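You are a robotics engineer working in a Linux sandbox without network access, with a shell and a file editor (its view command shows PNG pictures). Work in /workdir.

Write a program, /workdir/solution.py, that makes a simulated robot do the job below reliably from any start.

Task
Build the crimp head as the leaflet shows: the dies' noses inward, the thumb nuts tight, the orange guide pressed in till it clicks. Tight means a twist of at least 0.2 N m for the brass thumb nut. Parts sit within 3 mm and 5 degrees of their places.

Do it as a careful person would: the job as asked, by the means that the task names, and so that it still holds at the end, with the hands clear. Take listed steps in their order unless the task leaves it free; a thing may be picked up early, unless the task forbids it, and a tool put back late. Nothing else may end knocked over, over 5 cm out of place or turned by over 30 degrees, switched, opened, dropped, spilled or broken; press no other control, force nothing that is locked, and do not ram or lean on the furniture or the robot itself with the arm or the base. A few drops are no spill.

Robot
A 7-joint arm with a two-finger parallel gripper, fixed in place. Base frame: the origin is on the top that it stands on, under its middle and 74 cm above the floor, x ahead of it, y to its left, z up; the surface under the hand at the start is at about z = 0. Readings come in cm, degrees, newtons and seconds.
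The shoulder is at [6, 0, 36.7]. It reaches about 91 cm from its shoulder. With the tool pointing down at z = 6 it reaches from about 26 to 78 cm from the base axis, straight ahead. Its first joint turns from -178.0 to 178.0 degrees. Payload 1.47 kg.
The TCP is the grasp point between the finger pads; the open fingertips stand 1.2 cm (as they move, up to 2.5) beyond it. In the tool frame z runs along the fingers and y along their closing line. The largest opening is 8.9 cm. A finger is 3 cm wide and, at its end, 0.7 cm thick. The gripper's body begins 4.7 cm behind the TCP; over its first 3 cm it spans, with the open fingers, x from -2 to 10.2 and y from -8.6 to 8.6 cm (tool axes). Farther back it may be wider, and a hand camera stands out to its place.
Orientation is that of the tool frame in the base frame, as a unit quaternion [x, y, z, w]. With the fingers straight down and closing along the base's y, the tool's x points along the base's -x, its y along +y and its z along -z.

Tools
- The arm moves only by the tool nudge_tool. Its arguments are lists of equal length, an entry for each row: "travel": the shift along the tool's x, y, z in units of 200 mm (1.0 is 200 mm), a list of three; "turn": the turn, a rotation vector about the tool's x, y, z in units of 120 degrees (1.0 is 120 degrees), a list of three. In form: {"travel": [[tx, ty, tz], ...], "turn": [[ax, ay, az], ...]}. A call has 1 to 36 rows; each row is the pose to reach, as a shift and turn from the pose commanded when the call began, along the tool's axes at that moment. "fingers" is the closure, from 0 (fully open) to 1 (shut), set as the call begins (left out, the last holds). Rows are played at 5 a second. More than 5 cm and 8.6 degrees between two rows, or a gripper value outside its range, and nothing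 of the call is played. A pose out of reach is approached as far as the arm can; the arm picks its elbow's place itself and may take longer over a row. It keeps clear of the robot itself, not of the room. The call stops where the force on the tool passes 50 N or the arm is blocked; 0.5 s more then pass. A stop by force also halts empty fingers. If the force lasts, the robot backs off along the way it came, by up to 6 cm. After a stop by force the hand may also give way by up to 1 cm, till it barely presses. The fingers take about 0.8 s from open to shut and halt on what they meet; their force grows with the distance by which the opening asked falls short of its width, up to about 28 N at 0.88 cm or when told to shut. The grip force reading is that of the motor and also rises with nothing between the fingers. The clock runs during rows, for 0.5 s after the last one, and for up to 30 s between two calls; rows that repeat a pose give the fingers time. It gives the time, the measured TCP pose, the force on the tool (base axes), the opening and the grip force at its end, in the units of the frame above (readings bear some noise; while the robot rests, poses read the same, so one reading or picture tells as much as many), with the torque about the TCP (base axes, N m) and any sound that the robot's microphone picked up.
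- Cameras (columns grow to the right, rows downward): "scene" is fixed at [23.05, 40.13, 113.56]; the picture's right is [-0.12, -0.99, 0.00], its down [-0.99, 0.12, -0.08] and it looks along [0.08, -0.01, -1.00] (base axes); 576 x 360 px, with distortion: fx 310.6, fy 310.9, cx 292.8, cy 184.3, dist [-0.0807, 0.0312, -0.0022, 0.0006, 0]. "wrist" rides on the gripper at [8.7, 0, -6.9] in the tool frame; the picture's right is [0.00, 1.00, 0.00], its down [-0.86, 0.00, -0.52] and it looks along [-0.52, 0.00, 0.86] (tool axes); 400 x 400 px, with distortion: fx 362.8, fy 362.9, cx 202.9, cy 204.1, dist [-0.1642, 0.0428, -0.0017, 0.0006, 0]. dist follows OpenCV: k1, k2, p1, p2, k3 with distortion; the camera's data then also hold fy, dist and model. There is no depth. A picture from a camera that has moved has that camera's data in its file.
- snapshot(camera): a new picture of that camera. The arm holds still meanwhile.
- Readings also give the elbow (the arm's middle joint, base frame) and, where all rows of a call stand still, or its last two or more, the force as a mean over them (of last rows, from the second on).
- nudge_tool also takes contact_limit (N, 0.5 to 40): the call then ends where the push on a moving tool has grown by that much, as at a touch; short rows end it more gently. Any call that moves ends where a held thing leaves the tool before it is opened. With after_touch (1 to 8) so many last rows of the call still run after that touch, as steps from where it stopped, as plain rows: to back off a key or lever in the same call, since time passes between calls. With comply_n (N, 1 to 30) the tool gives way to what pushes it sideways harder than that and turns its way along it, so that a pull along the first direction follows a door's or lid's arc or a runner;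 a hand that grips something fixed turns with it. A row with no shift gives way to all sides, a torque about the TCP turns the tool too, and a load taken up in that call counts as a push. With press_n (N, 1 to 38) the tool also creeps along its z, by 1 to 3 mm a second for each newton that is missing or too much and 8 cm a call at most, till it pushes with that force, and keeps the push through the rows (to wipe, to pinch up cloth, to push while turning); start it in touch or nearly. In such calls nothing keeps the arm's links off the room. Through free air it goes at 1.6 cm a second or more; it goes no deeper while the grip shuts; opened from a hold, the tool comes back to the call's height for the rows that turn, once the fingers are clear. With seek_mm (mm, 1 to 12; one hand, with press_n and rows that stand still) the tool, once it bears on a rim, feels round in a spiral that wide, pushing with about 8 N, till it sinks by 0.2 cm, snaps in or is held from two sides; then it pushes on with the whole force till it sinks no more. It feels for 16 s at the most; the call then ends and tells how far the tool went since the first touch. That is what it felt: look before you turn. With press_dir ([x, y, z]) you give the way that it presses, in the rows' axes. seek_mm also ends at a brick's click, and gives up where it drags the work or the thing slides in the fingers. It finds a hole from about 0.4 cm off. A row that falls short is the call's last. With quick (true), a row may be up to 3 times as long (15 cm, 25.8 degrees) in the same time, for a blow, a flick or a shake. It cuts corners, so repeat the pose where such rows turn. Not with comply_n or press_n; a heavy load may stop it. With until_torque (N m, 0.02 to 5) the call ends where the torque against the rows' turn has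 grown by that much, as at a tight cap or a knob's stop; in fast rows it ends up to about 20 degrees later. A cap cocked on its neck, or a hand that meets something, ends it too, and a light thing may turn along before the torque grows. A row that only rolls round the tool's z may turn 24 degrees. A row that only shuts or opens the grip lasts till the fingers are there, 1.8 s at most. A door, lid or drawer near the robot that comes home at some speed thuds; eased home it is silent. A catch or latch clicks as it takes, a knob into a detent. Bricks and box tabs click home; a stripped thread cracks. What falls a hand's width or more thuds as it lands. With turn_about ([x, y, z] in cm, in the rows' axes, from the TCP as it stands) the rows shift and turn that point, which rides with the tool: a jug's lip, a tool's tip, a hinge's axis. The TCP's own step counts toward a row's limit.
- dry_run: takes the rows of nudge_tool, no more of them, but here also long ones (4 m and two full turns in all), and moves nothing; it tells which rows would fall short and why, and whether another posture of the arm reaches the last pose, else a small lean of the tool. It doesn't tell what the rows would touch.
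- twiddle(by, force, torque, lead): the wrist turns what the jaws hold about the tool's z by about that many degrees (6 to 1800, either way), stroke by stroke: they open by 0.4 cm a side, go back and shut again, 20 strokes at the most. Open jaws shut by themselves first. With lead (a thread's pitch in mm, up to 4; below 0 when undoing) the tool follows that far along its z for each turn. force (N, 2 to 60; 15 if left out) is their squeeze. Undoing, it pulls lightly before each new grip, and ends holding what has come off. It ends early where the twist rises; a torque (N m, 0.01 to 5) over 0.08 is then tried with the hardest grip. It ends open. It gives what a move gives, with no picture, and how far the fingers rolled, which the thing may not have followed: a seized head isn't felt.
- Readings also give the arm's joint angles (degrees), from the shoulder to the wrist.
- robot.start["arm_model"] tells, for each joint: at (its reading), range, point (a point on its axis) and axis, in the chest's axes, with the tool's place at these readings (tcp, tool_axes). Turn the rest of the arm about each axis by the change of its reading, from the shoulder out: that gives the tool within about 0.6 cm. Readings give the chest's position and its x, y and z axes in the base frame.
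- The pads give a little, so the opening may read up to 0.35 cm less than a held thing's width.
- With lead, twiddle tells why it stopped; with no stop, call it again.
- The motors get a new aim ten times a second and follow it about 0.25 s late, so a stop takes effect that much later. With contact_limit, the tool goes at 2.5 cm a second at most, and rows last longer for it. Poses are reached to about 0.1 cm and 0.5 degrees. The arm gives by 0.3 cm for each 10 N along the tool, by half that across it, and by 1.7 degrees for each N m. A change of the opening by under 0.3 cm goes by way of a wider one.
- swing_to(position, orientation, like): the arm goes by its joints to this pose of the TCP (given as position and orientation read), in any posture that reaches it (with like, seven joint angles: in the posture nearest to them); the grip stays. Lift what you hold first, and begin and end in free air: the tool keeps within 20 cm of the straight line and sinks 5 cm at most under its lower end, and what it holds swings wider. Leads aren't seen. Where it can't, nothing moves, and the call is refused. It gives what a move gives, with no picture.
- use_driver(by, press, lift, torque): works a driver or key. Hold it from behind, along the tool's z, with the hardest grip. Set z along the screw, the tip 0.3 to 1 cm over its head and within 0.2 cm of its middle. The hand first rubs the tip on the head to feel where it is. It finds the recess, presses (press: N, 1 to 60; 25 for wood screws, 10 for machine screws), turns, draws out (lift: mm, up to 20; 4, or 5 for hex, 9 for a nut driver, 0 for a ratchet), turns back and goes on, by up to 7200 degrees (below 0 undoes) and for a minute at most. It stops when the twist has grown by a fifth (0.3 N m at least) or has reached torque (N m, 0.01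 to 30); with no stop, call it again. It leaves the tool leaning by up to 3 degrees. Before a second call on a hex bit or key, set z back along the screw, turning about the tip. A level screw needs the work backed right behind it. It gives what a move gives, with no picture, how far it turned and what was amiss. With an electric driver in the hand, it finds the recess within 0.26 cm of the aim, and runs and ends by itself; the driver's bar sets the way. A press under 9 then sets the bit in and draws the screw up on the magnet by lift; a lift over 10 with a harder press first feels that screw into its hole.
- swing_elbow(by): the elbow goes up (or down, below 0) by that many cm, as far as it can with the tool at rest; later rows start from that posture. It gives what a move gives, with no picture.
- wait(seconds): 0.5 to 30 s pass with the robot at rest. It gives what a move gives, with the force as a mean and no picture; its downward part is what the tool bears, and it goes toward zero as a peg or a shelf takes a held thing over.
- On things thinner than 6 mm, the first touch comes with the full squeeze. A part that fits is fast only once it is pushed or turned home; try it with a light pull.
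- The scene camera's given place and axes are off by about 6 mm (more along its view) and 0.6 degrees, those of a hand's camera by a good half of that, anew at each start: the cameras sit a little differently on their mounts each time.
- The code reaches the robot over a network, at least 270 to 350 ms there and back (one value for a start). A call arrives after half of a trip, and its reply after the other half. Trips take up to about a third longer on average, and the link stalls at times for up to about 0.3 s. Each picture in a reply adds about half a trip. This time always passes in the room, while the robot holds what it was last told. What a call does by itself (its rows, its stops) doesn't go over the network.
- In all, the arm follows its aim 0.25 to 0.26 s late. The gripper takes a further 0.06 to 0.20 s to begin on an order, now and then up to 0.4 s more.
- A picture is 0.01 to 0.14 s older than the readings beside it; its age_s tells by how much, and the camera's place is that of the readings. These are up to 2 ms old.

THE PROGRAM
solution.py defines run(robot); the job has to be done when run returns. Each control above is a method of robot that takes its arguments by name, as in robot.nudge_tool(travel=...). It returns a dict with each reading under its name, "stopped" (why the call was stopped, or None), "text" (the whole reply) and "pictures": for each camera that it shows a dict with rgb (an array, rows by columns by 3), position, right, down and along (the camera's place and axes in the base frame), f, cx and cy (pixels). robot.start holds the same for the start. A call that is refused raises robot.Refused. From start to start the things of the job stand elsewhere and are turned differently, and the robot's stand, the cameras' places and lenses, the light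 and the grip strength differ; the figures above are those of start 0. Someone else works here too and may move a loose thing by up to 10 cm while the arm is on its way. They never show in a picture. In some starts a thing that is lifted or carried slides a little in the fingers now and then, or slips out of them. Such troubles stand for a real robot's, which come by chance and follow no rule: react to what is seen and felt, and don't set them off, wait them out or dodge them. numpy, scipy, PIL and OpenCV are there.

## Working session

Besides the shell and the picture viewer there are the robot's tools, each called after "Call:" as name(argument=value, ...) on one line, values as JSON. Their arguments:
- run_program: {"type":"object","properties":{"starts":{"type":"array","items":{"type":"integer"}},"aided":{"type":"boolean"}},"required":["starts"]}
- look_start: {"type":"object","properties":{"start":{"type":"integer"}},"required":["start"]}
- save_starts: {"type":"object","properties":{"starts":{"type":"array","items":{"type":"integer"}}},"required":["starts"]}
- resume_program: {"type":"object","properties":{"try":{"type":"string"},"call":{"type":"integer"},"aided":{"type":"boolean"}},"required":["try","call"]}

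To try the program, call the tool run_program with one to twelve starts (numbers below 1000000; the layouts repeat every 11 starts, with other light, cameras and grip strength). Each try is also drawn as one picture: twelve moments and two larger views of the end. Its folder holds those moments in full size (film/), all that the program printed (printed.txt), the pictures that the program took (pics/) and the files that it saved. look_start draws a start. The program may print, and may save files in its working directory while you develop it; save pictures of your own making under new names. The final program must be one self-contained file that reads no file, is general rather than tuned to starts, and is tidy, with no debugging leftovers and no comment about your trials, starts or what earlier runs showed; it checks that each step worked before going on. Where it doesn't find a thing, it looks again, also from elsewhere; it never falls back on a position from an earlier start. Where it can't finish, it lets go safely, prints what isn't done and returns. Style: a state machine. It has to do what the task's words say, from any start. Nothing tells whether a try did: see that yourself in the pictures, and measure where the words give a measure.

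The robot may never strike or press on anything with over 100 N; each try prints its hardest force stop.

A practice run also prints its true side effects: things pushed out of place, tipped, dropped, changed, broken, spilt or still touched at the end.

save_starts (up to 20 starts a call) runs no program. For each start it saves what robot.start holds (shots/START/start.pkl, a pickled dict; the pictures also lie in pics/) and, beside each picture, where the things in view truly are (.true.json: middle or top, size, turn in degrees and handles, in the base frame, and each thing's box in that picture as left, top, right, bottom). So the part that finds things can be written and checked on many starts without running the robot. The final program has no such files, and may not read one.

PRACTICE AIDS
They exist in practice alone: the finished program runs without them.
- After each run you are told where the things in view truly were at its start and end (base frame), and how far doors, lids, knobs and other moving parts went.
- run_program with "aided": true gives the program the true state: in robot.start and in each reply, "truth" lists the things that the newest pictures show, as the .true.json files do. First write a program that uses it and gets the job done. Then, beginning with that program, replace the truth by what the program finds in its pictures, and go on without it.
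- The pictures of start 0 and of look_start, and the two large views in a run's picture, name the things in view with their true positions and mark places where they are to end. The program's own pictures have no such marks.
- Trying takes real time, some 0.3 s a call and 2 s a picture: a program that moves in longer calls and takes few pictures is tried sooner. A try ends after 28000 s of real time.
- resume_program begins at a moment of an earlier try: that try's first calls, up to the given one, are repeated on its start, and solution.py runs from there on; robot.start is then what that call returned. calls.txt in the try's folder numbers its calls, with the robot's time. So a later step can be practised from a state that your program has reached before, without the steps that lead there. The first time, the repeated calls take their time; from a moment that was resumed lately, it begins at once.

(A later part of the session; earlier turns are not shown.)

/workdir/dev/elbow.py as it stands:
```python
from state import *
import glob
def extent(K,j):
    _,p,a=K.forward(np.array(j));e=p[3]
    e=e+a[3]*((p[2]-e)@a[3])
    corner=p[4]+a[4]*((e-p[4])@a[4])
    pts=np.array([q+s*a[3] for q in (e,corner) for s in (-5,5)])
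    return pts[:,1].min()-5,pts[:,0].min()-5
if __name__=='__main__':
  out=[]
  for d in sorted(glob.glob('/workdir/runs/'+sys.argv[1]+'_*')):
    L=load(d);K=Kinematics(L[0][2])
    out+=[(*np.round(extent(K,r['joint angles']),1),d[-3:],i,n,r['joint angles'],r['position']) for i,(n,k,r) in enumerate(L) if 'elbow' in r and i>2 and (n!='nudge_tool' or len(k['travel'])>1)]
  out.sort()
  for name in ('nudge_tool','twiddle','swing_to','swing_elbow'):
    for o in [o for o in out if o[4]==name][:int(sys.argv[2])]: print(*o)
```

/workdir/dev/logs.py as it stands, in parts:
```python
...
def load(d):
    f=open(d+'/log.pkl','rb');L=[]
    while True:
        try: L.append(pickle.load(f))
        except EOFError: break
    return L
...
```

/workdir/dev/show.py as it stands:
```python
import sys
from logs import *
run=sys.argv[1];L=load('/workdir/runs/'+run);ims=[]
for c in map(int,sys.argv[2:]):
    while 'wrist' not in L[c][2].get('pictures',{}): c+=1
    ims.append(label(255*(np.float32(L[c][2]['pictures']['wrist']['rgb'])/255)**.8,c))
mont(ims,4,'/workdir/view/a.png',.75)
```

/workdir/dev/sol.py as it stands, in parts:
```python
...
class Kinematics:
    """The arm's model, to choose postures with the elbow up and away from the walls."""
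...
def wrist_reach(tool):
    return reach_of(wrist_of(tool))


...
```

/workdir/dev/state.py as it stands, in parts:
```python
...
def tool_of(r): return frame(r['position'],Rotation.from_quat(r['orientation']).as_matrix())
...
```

```bash
cd /workdir; awk '($1>=76 && $1<=100) || ($1>=165 && $1<=450)' runs/020_start138/notes.txt | cut -c1-170 | grep -v -E "STATE|followed|swing_elbow|sits|over |pressed"; echo; awk '($1>=518 && $1<=680)' runs/020_start138/notes.txt | cut -c1-220 | grep -E "pick|seen|TROUBLE|followed|grip|park"; cd dev; python - <<'E'
from state import *
L=load('/workdir/runs/020_start138')
for c in range(520,545):
    n,k,r=L[c];print(c,n,r.get('position'),r.get('width'),r.get('stopped'),r.get('heard'),[(t['centre'],t.get('tilt')) for t in r.get('truth',[]) if 'nut' in t['name']])
print(L[660][2]['truth'])
E
python show.py 020_start138 535 539 543 628 660 678 699 787
```

```text
  81  140.0 grip 0.62 [-0.01 -0.01  0.03] 1.19
  83  143.5 slid 0.55 0.57 [-0.05 -0.    0.06] 0.01
  84  146.4     nudge_tool [36.49, 10.01, 8.36] 1.19 [-0.7, -0.5, -0.3] stopped in row 4: touch
  86  153.4     nudge_tool [36.62, 9.97, 7.18] 1.19 [-0.5, 0.6, 1.6] the tool went since the first touch: [0.07, -0.01, -1.16] | stopped in row 12: it sank and bears agai
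  86  153.4 sought 0.35 [ 0.04 -0.01 -0.33]
  90  159.9 slid 0.32 0.53 [-0.34  0.    0.51] 3.68
  90  159.9 park [32.05 24.59  5.11] 20.55 -3.68
  92  164.8 slid 0.59 0.67 [ 0.16  0.   -0.04] 1.69
  94  170.3     nudge_tool [31.96, 24.75, 4.99] 1.19 [-0.7, -0.3, -0.2] stopped in row 7: touch
  94  170.3 down -0.15 0.18 [42.9, 20.6, -1.4, 152.7, -14.8, 3.2, 33.3]
  96  173.5 pick <die m1.00 at [32.91 25.06  1.68] tilt0 roll21 lean0>0 w1.2 c0.2 seat4>
 174  311.4 grip 0.63 [ 0.01  0.01 -0.04] 1.21
 175  316.2     nudge_tool [46.79, 15.54, 11.34] 0.00 [0.4, -0.5, 1.1] stopped in row 17: the held thing left the tool
 175  316.2 TROUBLE Dropped()
 189  339.5   seen (8.7s) guide[45.1 22.6] t0 m0.81; die[51.2 25.5] t90 m0.78; gone ['guide']
 189  339.5 pick <die m0.83 at [36.24 -6.45  1.68] tilt0 roll-75 lean0>0 w1.2 c1.2 seat6>
 200  364.7 grip 0.62 [-0.06  0.01  0.16] 1.20
 201  370.3     nudge_tool [41.23, 1.76, 11.58] 0.00 [-0.1, -0.8, 0.0] stopped in row 20: the held thing left the tool
 201  370.3 TROUBLE Dropped()
 215  392.9   seen (9.1s) thumb nut[42.8 -7.5] t0 m0.74; die[40.5 -3.8] t90 m0.76; bush[ 42.5 -14.6] t90 m0.59; gone ['thumb nut']
 215  392.9 pick <die m0.78 at [51.18 25.54  0.58] tilt90 roll-36 lean30>-60 w3.6 c7.1 bench>
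 224  419.8 grip 0.67 [ 0.08 -0.07 -0.05] 3.65
 224  419.8 park [56.63 26.63  2.58] 20.75 -60.00
 231  433.2 slid 0.56 0.62 [-0.08 -0.    0.1 ] 1.33
 233  438.4     nudge_tool [56.65, 26.7, 2.77] 3.65 [0.0, 0.9, 0.7] stopped in row 6: touch
 233  438.4 down 0.16 0.22 [56.2, 68.6, -14.3, 118.2, 34.5, -56.6, 16.5]
 235  441.8 pick <die m1.00 at [59.   26.96  1.68] tilt0 roll109 lean0>0 w1.2 c0.5 seat6>
 236  444.9     posture nudge_tool [71.4, 64.4, -52.6, 82.7, 55.7, 0.6, -0.6]
 243  456.9 grip 0.65 [-0.1   0.    0.02] 1.19
 245  462.4 slid 0.59 0.66 [ 0.61 -0.   -0.39] 2.80
 255  478.2 pick <die m0.76 at [40.46 -3.76  0.58] tilt90 roll-107 lean-5>-5 w3.6 c15.0 bench>
 264  496.5 grip 0.47 [ 0.05 -0.11  0.06] 3.63
 264  496.5 park [28.76 24.9   2.73] 50.19 -5.00
 266  507.9 slid 0.25 0.38 [ 0.24  0.   -0.27] 1.31
 268  513.2     nudge_tool [28.75, 24.97, 2.77] 3.63 [-0.9, 0.4, 0.4] stopped in row 6: touch
 268  513.2 down 0.01 90.04 [72.4, 27.0, -11.0, 151.0, 51.1, 0.5, 14.3]
 271  519.0     posture nudge_tool [102.6, -38.1, -48.5, 148.4, -36.7, 61.9, 81.3]
 272  520.5     posture nudge_tool [102.5, -38.1, -48.4, 148.3, -36.5, 62.1, 81.1]
 283  538.2   seen (9.5s) thumb nut[21.3 28.8] t0 m0.78; die[29.  24.8] t90 m0.81; gone ['thumb nut']
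 283  538.2 pick <die m0.81 at [28.97 24.84  0.58] tilt90 roll50 lean0>0 w3.6 c13.6 bench>
 292  563.1 grip 0.49 [-0.01 -0.07 -0.02] 3.62
 292  563.1 park [28.01 24.98  2.53] 51.23 -0.00
 294  568.3 slid 0.42 0.46 [ 0.03  0.   -0.05] 0.68
 296  573.5     nudge_tool [27.94, 25.05, 2.57] 3.62 [-0.2, -0.1, -0.6] stopped in row 6: touch
 296  573.5 down -0.00 90.12 [48.3, 24.3, -0.2, 153.7, -4.1, 2.0, 55.1]
 311  598.7   seen (6.5s) thumb nut[21.3 28.8] t0 m0.80; die[28.9 24.9] t90 m0.80; gone ['thumb nut']
 311  598.7 pick <die m0.80 at [28.9  24.93  0.58] tilt90 roll51 lean0>0 w3.6 c13.6 bench>
 320  620.2 grip 0.44 [ 0.03 -0.07  0.01] 3.64
 320  620.2 park [27.97 24.98  2.56] 51.28 -0.00
 322  624.6 slid 0.41 0.46 [ 0.04  0.   -0.07] 0.70
 324  630.0     nudge_tool [27.98, 25.12, 2.59] 3.64 [0.7, 0.2, -0.3] stopped in row 7: touch
 324  630.0 down -0.01 90.11 [47.7, 24.4, 0.3, 153.9, -3.3, 1.5, 53.7]
 339  655.0   seen (7.8s) thumb nut[21.3 28.8] t0 m0.81; die[28.9 24.9] t90 m0.81; gone ['thumb nut']
 339  655.0 pick <die m0.81 at [28.86 24.92  0.58] tilt90 roll50 lean0>0 w3.6 c13.6 bench>
 350  681.2 grip 0.47 [-0.06 -0.06 -0.04] 3.66
 350  681.2 park [28.06 24.98  2.51] 51.18 0.00
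 352  685.7 slid 0.42 0.54 [-0.07  0.    0.09] 2.58
 354  690.9     nudge_tool [28.06, 25.04, 2.53] 3.66 [0.4, 0.4, -0.4] stopped in row 6: touch
 354  690.9 down -0.02 90.11 [47.9, 24.5, 0.0, 153.7, -3.4, 1.7, 54.1]
 369  715.8   seen (6.2s) thumb nut[21.3 28.8] t0 m0.80; die[29.  24.9] t90 m0.81; gone ['thumb nut']
 369  715.8 pick <die m0.81 at [29.02 24.9   0.58] tilt90 roll50 lean0>0 w3.6 c13.6 bench>
 378  737.1 grip 0.50 [ 0.07 -0.07  0.06] 3.64
 378  737.1 park [27.92 24.98  2.61] 51.34 0.00
 379  742.6     nudge_tool [27.84, 25.09, 6.77] 0.02 [0.1, 0.1, 0.1] stopped in row 4: the held thing left the tool
 379  742.6 TROUBLE Dropped()
 393  766.7   seen (5.7s) thumb nut[21.3 28.8] t0 m0.81; die[29.3 25.1] t90 m0.81; gone ['thumb nut']
 393  766.7 pick <die m0.81 at [29.3  25.11  0.58] tilt90 roll141 lean0>0 w3.4 c14.0 bench>
 403  787.1 grip 0.59 [-0.1   0.08  0.02] 3.42
 403  787.1 park [36.93 25.7   2.59] -49.16 -0.00
 404  791.2     nudge_tool [29.7, 24.55, 6.84] 0.02 [-0.3, 0.2, -0.3] stopped in row 7: the held thing left the tool
 404  791.2 TROUBLE Dropped()
 418  813.4   seen (6.5s) thumb nut[21.3 28.8] t0 m0.79; guide[45.2 22.5] t0 m0.79; die[29.5 24.7] t90 m0.75; gone ['thumb nut', 'guide']
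 418  813.4 pick <die m0.75 at [29.54 24.69  0.58] tilt90 roll126 lean0>0 w3.4 c13.9 bench>
 428  839.3 grip 0.70 [-0.09  0.06  0.04] 3.38
 428  839.3 park [53.05  1.69  2.61] -79.16 0.00
 432  851.8 slid 0.51 0.78 [ 0.04 -0.   -0.08] 2.19
 434  857.1     nudge_tool [53.01, 1.8, 2.66] 3.38 [-0.4, -0.4, -0.7] stopped in row 7: touch
 434  857.1 down 0.01 90.24 [-19.4, 38.2, 18.6, 124.2, -31.3, 22.4, -56.5]
 449  881.5   seen (14.9s) thumb nut[42.7 -7.5] t0 m0.78; thumb nut[61.3 -2.4] t0 m0.75; die[52.9  1. ] t90 m0.77; gone ['thumb nut', 'thumb nut']
 449  881.5 pick <die m0.77 at [52.92  1.    0.58] tilt90 roll8 lean30>-60 w3.6 c5.9 bench>

 518 1020.4 pick <thumb nut m0.75 at [61.32 -2.42  0.74] tilt0 roll15 lean0>0 w2.5 c0.2 seat8>
 523 1030.7 followed [61.29 -2.42  0.74]
 528 1038.7 grip 0.63 [ 0.01  0.   -0.08] 2.55
 529 1043.6 TROUBLE Dropped()
 543 1067.0   seen (8.1s) guide[45.1 22.6] t0 m0.81; thumb nut[55.5  8. ] t0 m0.63; bush[42.5 -7.6] t90 m0.58; gone ['thumb nut', 'guide']
 558 1094.1   seen (52.1s) guide[45.2 22.5] t0 m0.80; thumb nut[21.3 28.8] t0 m0.74; thumb nut[42.7 -7.5] t0 m0.71; thumb nut[55.6  8.2] t0 m0.67; thumb nut[ 42.  -13.9] t45 m0.56; gone ['guide', 'thumb nut', 'bush', 'th
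 558 1094.1 pick <thumb nut m0.74 at [21.3  28.79  0.74] tilt0 roll-30 lean0>0 w2.5 c0.9 seat9>
 562 1131.6 followed [21.29 28.9   0.74]
 569 1142.6 grip 0.59 [-0.03  0.01  0.  ] 2.50
 591 1325.3 pick <thumb nut m0.71 at [42.73 -7.52  0.74] tilt0 roll-105 lean0>0 w2.5 c2.4 seat10>
 596 1342.9 followed [42.74 -7.44  0.74]
 602 1352.9 grip 0.63 [-0.08 -0.   -0.05] 2.52
 623 1538.0 pick <thumb nut m0.67 at [55.63  8.18  0.74] tilt0 roll-30 lean0>0 w2.5 c6.0 seat8>
 628 1555.3 followed None
 641 1577.2   seen (9.9s) thumb nut[55.5  8.4] t0 m0.61; gone []
 656 1608.2   seen (43.3s) guide[45.2 22.5] t0 m0.80; thumb nut[55.7  8.3] t0 m0.65; gone ['thumb nut', 'guide', 'thumb nut']
 656 1608.2 pick <thumb nut m0.65 at [55.67  8.28  0.74] tilt0 roll-75 lean0>0 w2.5 c7.6 seat8>
 660 1645.7 followed None
 673 1667.7   seen (7.0s) thumb nut[56.4  7.3] t180 m0.64; thumb nut[55.1  8.8] t180 m0.60; gone []
 673 1667.7 pick <thumb nut m0.64 at [56.37  7.29  0.74] tilt180 roll60 lean35>-55 w2.5 c23.7 bench>
 678 1689.4 followed None
520 swing_to [61.29, -2.25, 28.08] 6.43 None None [([42.8, -7.3, 0.8], 0), ([21.3, 29.0, 0.8], 0), ([61.3, -2.3, 0.8], 0)]
521 nudge_tool [61.27, -2.58, 6.26] 6.43 None None [([42.8, -7.3, 0.8], 0), ([21.3, 29.0, 0.8], 0), ([61.3, -2.3, 0.8], 0)]
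522 nudge_tool [61.27, -2.57, 6.25] 4.94 None None [([42.8, -7.3, 0.8], 0), ([21.3, 29.0, 0.8], 0), ([61.3, -2.3, 0.8], 0)]
523 snapshot None None None None [([42.8, -7.3, 0.8], 0), ([21.3, 29.0, 0.8], 0), ([61.3, -2.3, 0.8], 0)]
524 nudge_tool [61.27, -2.57, 6.25] 3.83 None None [([42.8, -7.3, 0.8], 0), ([21.3, 29.0, 0.8], 0), ([61.3, -2.3, 0.8], 0)]
525 nudge_tool [61.36, -2.08, 2.83] 3.83 None None [([42.8, -7.3, 0.8], 0), ([21.3, 29.0, 0.8], 0), ([61.3, -2.3, 0.8], 0)]
526 nudge_tool [61.33, -2.36, 2.79] 3.83 None None [([42.8, -7.3, 0.8], 0), ([21.3, 29.0, 0.8], 0), ([61.3, -2.3, 0.8], 0)]
527 nudge_tool [61.33, -2.35, 2.79] 2.55 None None [([42.8, -7.3, 0.8], 0), ([21.3, 29.0, 0.8], 0), ([61.3, -2.3, 0.8], 1)]
528 snapshot None None None None [([42.8, -7.3, 0.8], 0), ([21.3, 29.0, 0.8], 0), ([61.3, -2.3, 0.8], 1)]
529 nudge_tool [48.91, 7.49, 10.22] 0.0 stopped in row 17: the held thing left the tool; the commanded pose is now the measured one None [([42.8, -7.3, 0.8], 0), ([21.3, 29.0, 0.8], 0), ([55.7, 8.2, 2.0], 180)]
530 nudge_tool [48.96, 7.41, 13.31] 0.0 None None [([42.8, -7.3, 0.8], 0), ([21.3, 29.0, 0.8], 0), ([55.7, 8.2, 2.0], 180)]
531 nudge_tool [48.9, 7.55, 27.95] 0.0 None None [([42.8, -7.3, 0.8], 0), ([21.3, 29.0, 0.8], 0), ([55.7, 8.2, 2.0], 180)]
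532 nudge_tool [48.94, 7.55, 27.91] 8.83 None None [([42.8, -7.3, 0.8], 0), ([21.3, 29.0, 0.8], 0), ([55.7, 8.2, 2.0], 180)]
533 swing_to [58.07, 9.1, 27.98] 8.83 None None [([42.8, -7.3, 0.8], 0), ([21.3, 29.0, 0.8], 0), ([55.7, 8.2, 2.0], 180)]
534 nudge_tool [58.03, 9.07, 20.0] 8.83 None None [([42.8, -7.3, 0.8], 0), ([21.3, 29.0, 0.8], 0), ([55.7, 8.2, 2.0], 180)]
535 snapshot None None None None [([42.8, -7.3, 0.8], 0), ([21.3, 29.0, 0.8], 0), ([55.7, 8.2, 2.0], 180)]
536 nudge_tool [58.05, 9.01, 27.99] 8.83 None None [([42.8, -7.3, 0.8], 0), ([21.3, 29.0, 0.8], 0), ([55.7, 8.2, 2.0], 180)]
537 swing_to [47.34, 16.59, 28.06] 8.83 None None [([42.8, -7.3, 0.8], 0), ([21.3, 29.0, 0.8], 0), ([55.7, 8.2, 2.0], 180)]
538 nudge_tool [47.35, 16.72, 20.09] 8.83 None None [([42.8, -7.3, 0.8], 0), ([21.3, 29.0, 0.8], 0), ([55.7, 8.2, 2.0], 180)]
539 snapshot None None None None [([42.8, -7.3, 0.8], 0), ([21.3, 29.0, 0.8], 0), ([55.7, 8.2, 2.0], 180)]
540 nudge_tool [47.32, 16.67, 27.85] 8.83 None None [([42.8, -7.3, 0.8], 0), ([21.3, 29.0, 0.8], 0), ([55.7, 8.2, 2.0], 180)]
541 swing_to [49.53, 3.73, 28.0] 8.83 None None [([42.8, -7.3, 0.8], 0), ([21.3, 29.0, 0.8], 0), ([55.7, 8.2, 2.0], 180)]
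542 nudge_tool [49.61, 3.97, 21.53] 8.83 None None [([42.8, -7.3, 0.8], 0), ([21.3, 29.0, 0.8], 0), ([55.7, 8.2, 2.0], 180)]
543 snapshot None None None None [([42.8, -7.3, 0.8], 0), ([21.3, 29.0, 0.8], 0), ([55.7, 8.2, 2.0], 180)]
544 nudge_tool [49.65, 4.12, 28.0] 8.83 None None [([42.8, -7.3, 0.8], 0), ([21.3, 29.0, 0.8], 0), ([55.7, 8.2, 2.0], 180)]
[{'name': 'brass nest bush', 'centre': [40.0, 10.0, 3.4], 'size': [2.0, 2.0, 2.3], 'yaw': -132.0, 'tilt': 0, 'foot_top_z': [2.2, 4.5]}, {'name': 'crimp die', 'centre': [41.2, 7.9, 3.9], 'size': [3.6, 1.2, 3.4], 'yaw': -60.0, 'tilt': 0, 'foot_top_z': [2.2, 5.6]}, {'name': 'crimp die', 'centre': [38.8, 7.9, 3.9], 'size': [3.6, 1.2, 3.4], 'yaw': -120.0, 'tilt': 0, 'foot_top_z': [2.2, 5.6]}, {'name': 'crimp die', 'centre': [41.2, 12.0, 3.9], 'size': [3.6, 1.2, 3.4], 'yaw': 60.0, 'tilt': 0, 'foot_top_z': [2.2, 5.6]}, {'name': 'crimp die', 'centre': [38.8, 12.0, 3.9], 'size': [3.6, 1.2, 3.4], 'yaw': 120.0, 'tilt': 0, 'foot_top_z': [2.2, 5.6]}, {'name': 'crimp die', 'centre': [42.4, 10.0, 3.9], 'size': [3.6, 1.2, 3.4], 'yaw': 0.0, 'tilt': 0, 'foot_top_z': [2.2, 5.6]}, {'name': 'crimp die', 'centre': [37.6, 10.0, 3.9], 'size': [3.6, 1.2, 3.4], 'yaw': -180.0, 'tilt': 0, 'foot_top_z': [2.2, 5.6]}, {'name': 'blue head cover', 'centre': [40.0, 10.0, 6.8], 'size': [12.8, 12.8, 2.2], 'yaw': -180.0, 'tilt': 0, 'foot_top_z': [5.7, 7.9]}, {'name': 'brass thumb nut', 'centre': [40.0, 4.8, 7.1], 'size': [2.6, 2.6, 1.6], 'yaw': 75.0, 'tilt': 0, 'foot_top_z': [6.3, 7.9]}, {'name': 'brass thumb nut', 'centre': [35.5, 12.6, 7.1], 'size': [2.6, 2.6, 1.6], 'yaw': -145.0, 'tilt': 0, 'foot_top_z': [6.3, 7.9]}, {'name': 'brass thumb nut', 'centre': [55.7, 8.2, 2.0], 'size': [2.6, 2.6, 1.6], 'yaw': 128.0, 'tilt': 180, 'foot_top_z': [1.2, 2.8]}, {'name':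 'orange sleeve guide', 'centre': [45.2, 22.7, 1.2], 'size': [2.2, 2.2, 2.4], 'yaw': -83.0, 'tilt': 0, 'foot_top_z': [0.0, 2.4]}, {'name': 'leaflet', 'centre': [40.8, -22.1, 13.3], 'size': [42.0, 19.3, 26.5], 'yaw': -175.0, 'tilt': 0, 'foot_top_z': [0.0, 26.5]}]
```

View /workdir/view/a.png

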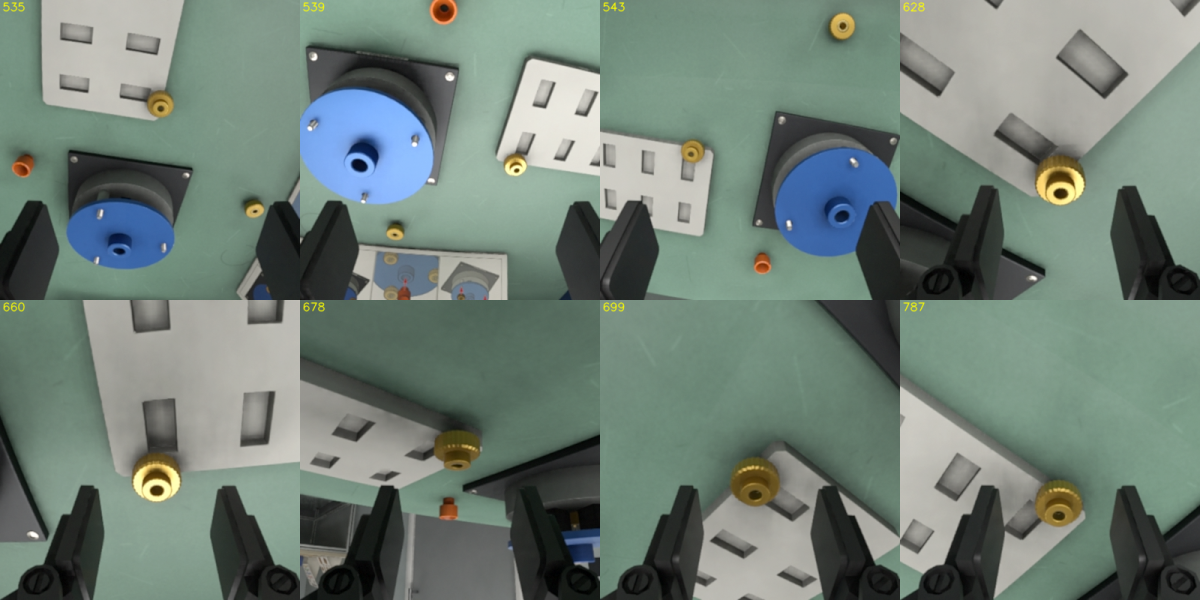

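```bash
cd /workdir/dev; cat drops.py; python drops.py 2>&1 | tail -50; python - <<'E'
from elbow import *
out=[]
for d in sorted(glob.glob('/workdir/runs/019_*')+glob.glob('/workdir/runs/020_*')):
    L=load(d);K=Kinematics(L[0][2]);prev=None
    for i,(n,k,r) in enumerate(L):
        if 'elbow' not in r: continue
        if i>3 and n=='nudge_tool' and len(k['travel'])>1:
            e=extent(K,r['joint angles'])
            if e[0]<-15.5 and e[1]<8: out.append((round(e[0],1),d[-3:],int(d[-3:])%11,i,'wr %.0f'%wrist_reach(tool_of(prev)),prev['position'],prev['joint angles'],r['position'],r['joint angles']))
        prev=r
for o in sorted(out)[:16]: print(*o)
E
```

```text
from state import *
import glob,re
for d in sorted(glob.glob('/workdir/runs/'+sys.argv[1]+'_*')):
    N=open(d+'/notes.txt').read().split('\n')
    try: h=pickle.load(open(d+'/cal.pkl','rb'))[0]
    except FileNotFoundError: continue
    L=None;o=[]
    for n,l in enumerate(N):
        if 'TROUBLE Dropped' in l and not any('SPILL' in x for x in N[n-3:n]):
            L=L or load(d);c=int(l.split()[0]);kind=[x for x in N[:n] if 'pick <' in x][-1].split('<')[1].split()[0]
            seen=next((x for x in N[n:] if ' seen (' in x),'')
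            o.append('%s %.0f'%(kind,np.linalg.norm(np.array(L[c][2]['position'][:2])-h[:2,3])))
    if o: print(d[-12:],'; '.join(o))
Traceback (most recent call last):
  File "/workdir/dev/drops.py", line 3, in <module>
    for d in sorted(glob.glob('/workdir/runs/'+sys.argv[1]+'_*')):
                                               ~~~~~~~~^^^
IndexError: list index out of range
-21.3 138 6 271 wr 32 [28.5, 24.91, 6.45] [89.5, 19.2, -29.5, 155.3, 40.4, 7.4, 24.2] [28.51, 24.93, 27.72] [102.6, -38.1, -48.5, 148.4, -36.7, 61.9, 81.3]
-19.5 145 2 158 wr 37 [43.13, 2.15, 10.4] [49.3, 14.7, -41.5, 148.6, 26.6, 21.9, 104.1] [43.16, 2.15, 28.04] [52.0, -22.9, -46.0, 140.8, -19.7, 56.7, 139.5]
-16.6 134 2 478 wr 33 [22.06, -28.49, 27.99] [-61.1, -24.9, 0.4, 149.1, 0.4, 55.8, 82.1] [19.37, -23.9, 10.8] [-61.0, -4.4, 0.2, 168.6, -1.4, 15.6, 83.5]
-16.1 135 3 196 wr 32 [20.4, 34.28, 7.33] [92.9, 18.9, -18.8, 158.4, 9.7, -9.6, 19.4] [20.4, 34.47, 27.98] [108.5, -30.5, -38.1, 151.5, -36.3, 45.0, 49.7]
-16.0 139 7 74 wr 32 [33.33, 16.99, 10.27] [47.4, 4.3, -14.7, 159.2, 2.9, 16.7, -29.9] [33.23, 16.9, 27.9] [44.5, -27.0, -11.9, 150.3, -6.8, 56.3, -22.3]
-15.7 137 5 482 wr 37 [40.0, 14.79, 12.96] [60.0, 6.6, -35.1, 149.5, 9.1, 25.2, -56.8] [39.95, 14.82, 28.3] [59.0, -19.4, -33.8, 140.9, -12.8, 55.9, -39.6]
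```

```bash
cd /workdir/dev; python drops.py '0[012]?' 2>&1 | tail -50; cat > t20.py <<'E'
# where natural and forced drops came to rest
from state import *
import glob,re
for d in sorted(glob.glob('/workdir/runs/01[4-9]_*')+glob.glob('/workdir/runs/02*')):
    try: N=open(d+'/notes.txt').read().split('\n');h=pickle.load(open(d+'/cal.pkl','rb'))[0]
    except FileNotFoundError: continue
    L=None;o=[]
    for n,l in enumerate(N):
        if 'TROUBLE Dropped' in l:
            L=L or load(d);c=int(l.split()[0]);kind=[x for x in N[:n] if 'pick <' in x][-1].split('<')[1].split()[0]
            kind={'thumb':'nut'}.get(kind,kind)
            old=[t['centre'] for x in L[:c-1] for t in x[2].get('truth',[])]
            new=[t for x in L[c+3:c+16] for t in x[2].get('truth',[]) if kind in t['name'] and t['centre'][2]<12 and min(np.linalg.norm(np.array(old)-t['centre'],axis=1))>.35]
            if new:
                t=new[0];o.append('%s%s r%.0f z%.1f t%d'%('*' if any('SPILL' in x for x in N[n-4:n]) else '',kind,np.linalg.norm(t['centre'][:2]-h[:2,3]),t['centre'][2],t.get('tilt',-1)))
            else: o.append(kind+' ?')
    if o: print(d[-12:],'; '.join(o))
E
python t20.py
```

```text
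Traceback (most recent call last):
  File "/workdir/dev/drops.py", line 4, in <module>
    N=open(d+'/notes.txt').read().split('\n')
      ~~~~^^^^^^^^^^^^^^^^
FileNotFoundError: [Errno 2] No such file or directory: '/workdir/runs/002_start1/notes.txt'
014_start101 die r18 z1.7 t0
014_start103 die ?; die r18 z0.6 t90; nut r19 z1.3 t90
014_start106 die r16 z1.7 t0
014_start107 bush r16 z1.0 t90
014_start109 die r15 z0.6 t90
/014_start11 die r11 z0.6 t90; die r16 z1.8 t90
015_start110 *bush r36 z1.0 t90
015_start111 *die r22 z1.7 t0
015_start112 die r10 z1.2 t90; die ?; *die r22 z1.7 t0; die r13 z0.6 t90; *nut r13 z0.8 t0
015_start113 *bush r18 z1.0 t90; bush r20 z1.0 t90
016_start117 die r13 z1.7 t180; nut r13 z0.8 t0; nut r28 z0.8 t180
016_start121 die r29 z0.6 t90; nut r12 z0.8 t0; nut r11 z0.8 t0; nut r12 z1.3 t90; nut r11 z0.8 t0; nut ?; nut ?; nut r22 z1.1 t45; nut r17 z0.8 t0
016_start123 die r10 z1.7 t0; nut r31 z0.8 t0
017_start125 *bush r18 z1.2 t0; die r25 z0.6 t90; *nut r11 z0.8 t180; *nut r20 z1.3 t90; *guide r11 z1.2 t180; guide r15 z1.2 t180
017_start126 bush r14 z1.2 t0; *die r14 z1.7 t0; *nut r16 z0.8 t0; *guide r10 z1.2 t180
017_start127 *nut r18 z0.8 t180
017_start128 *die r14 z1.7 t0; *die r15 z1.7 t0; *nut r21 z1.3 t90; nut r9 z0.8 t0; nut r25 z1.1 t45; *nut r14 z0.8 t0
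017_start129 *die r26 z1.7 t0
017_start131 *bush r14 z1.0 t90; *die r21 z0.6 t90; die r25 z1.7 t0; die r13 z1.7 t0
019_start132 *die r18 z1.4 t66; *die r17 z1.7 t0; *die r17 z1.7 t0; die r14 z1.8 t90
019_start134 *bush r12 z1.2 t180; die ?
019_start135 *bush r17 z1.2 t0; *die r15 z1.8 t90; *nut r12 z0.8 t180; *nut r16 z0.8 t180
019_start136 *die r23 z1.7 t180; *die r19 z1.7 t0; *die r14 z1.7 t0; *die r17 z1.7 t0; *nut r18 z0.8 t0
019_start137 die ?; *die r14 z1.7 t0; *nut r13 z0.8 t180
020_start138 die r19 z0.6 t90; die r13 z0.6 t90; die ?; die r18 z0.6 t90; nut r16 z2.0 t180
020_start143 cover ?
020_start145 nut r32 z0.8 t0
020_start147 die r23 z0.6 t90; die r16 z0.6 t90; die r20 z0.6 t90; nut r14 z0.8 t180
```

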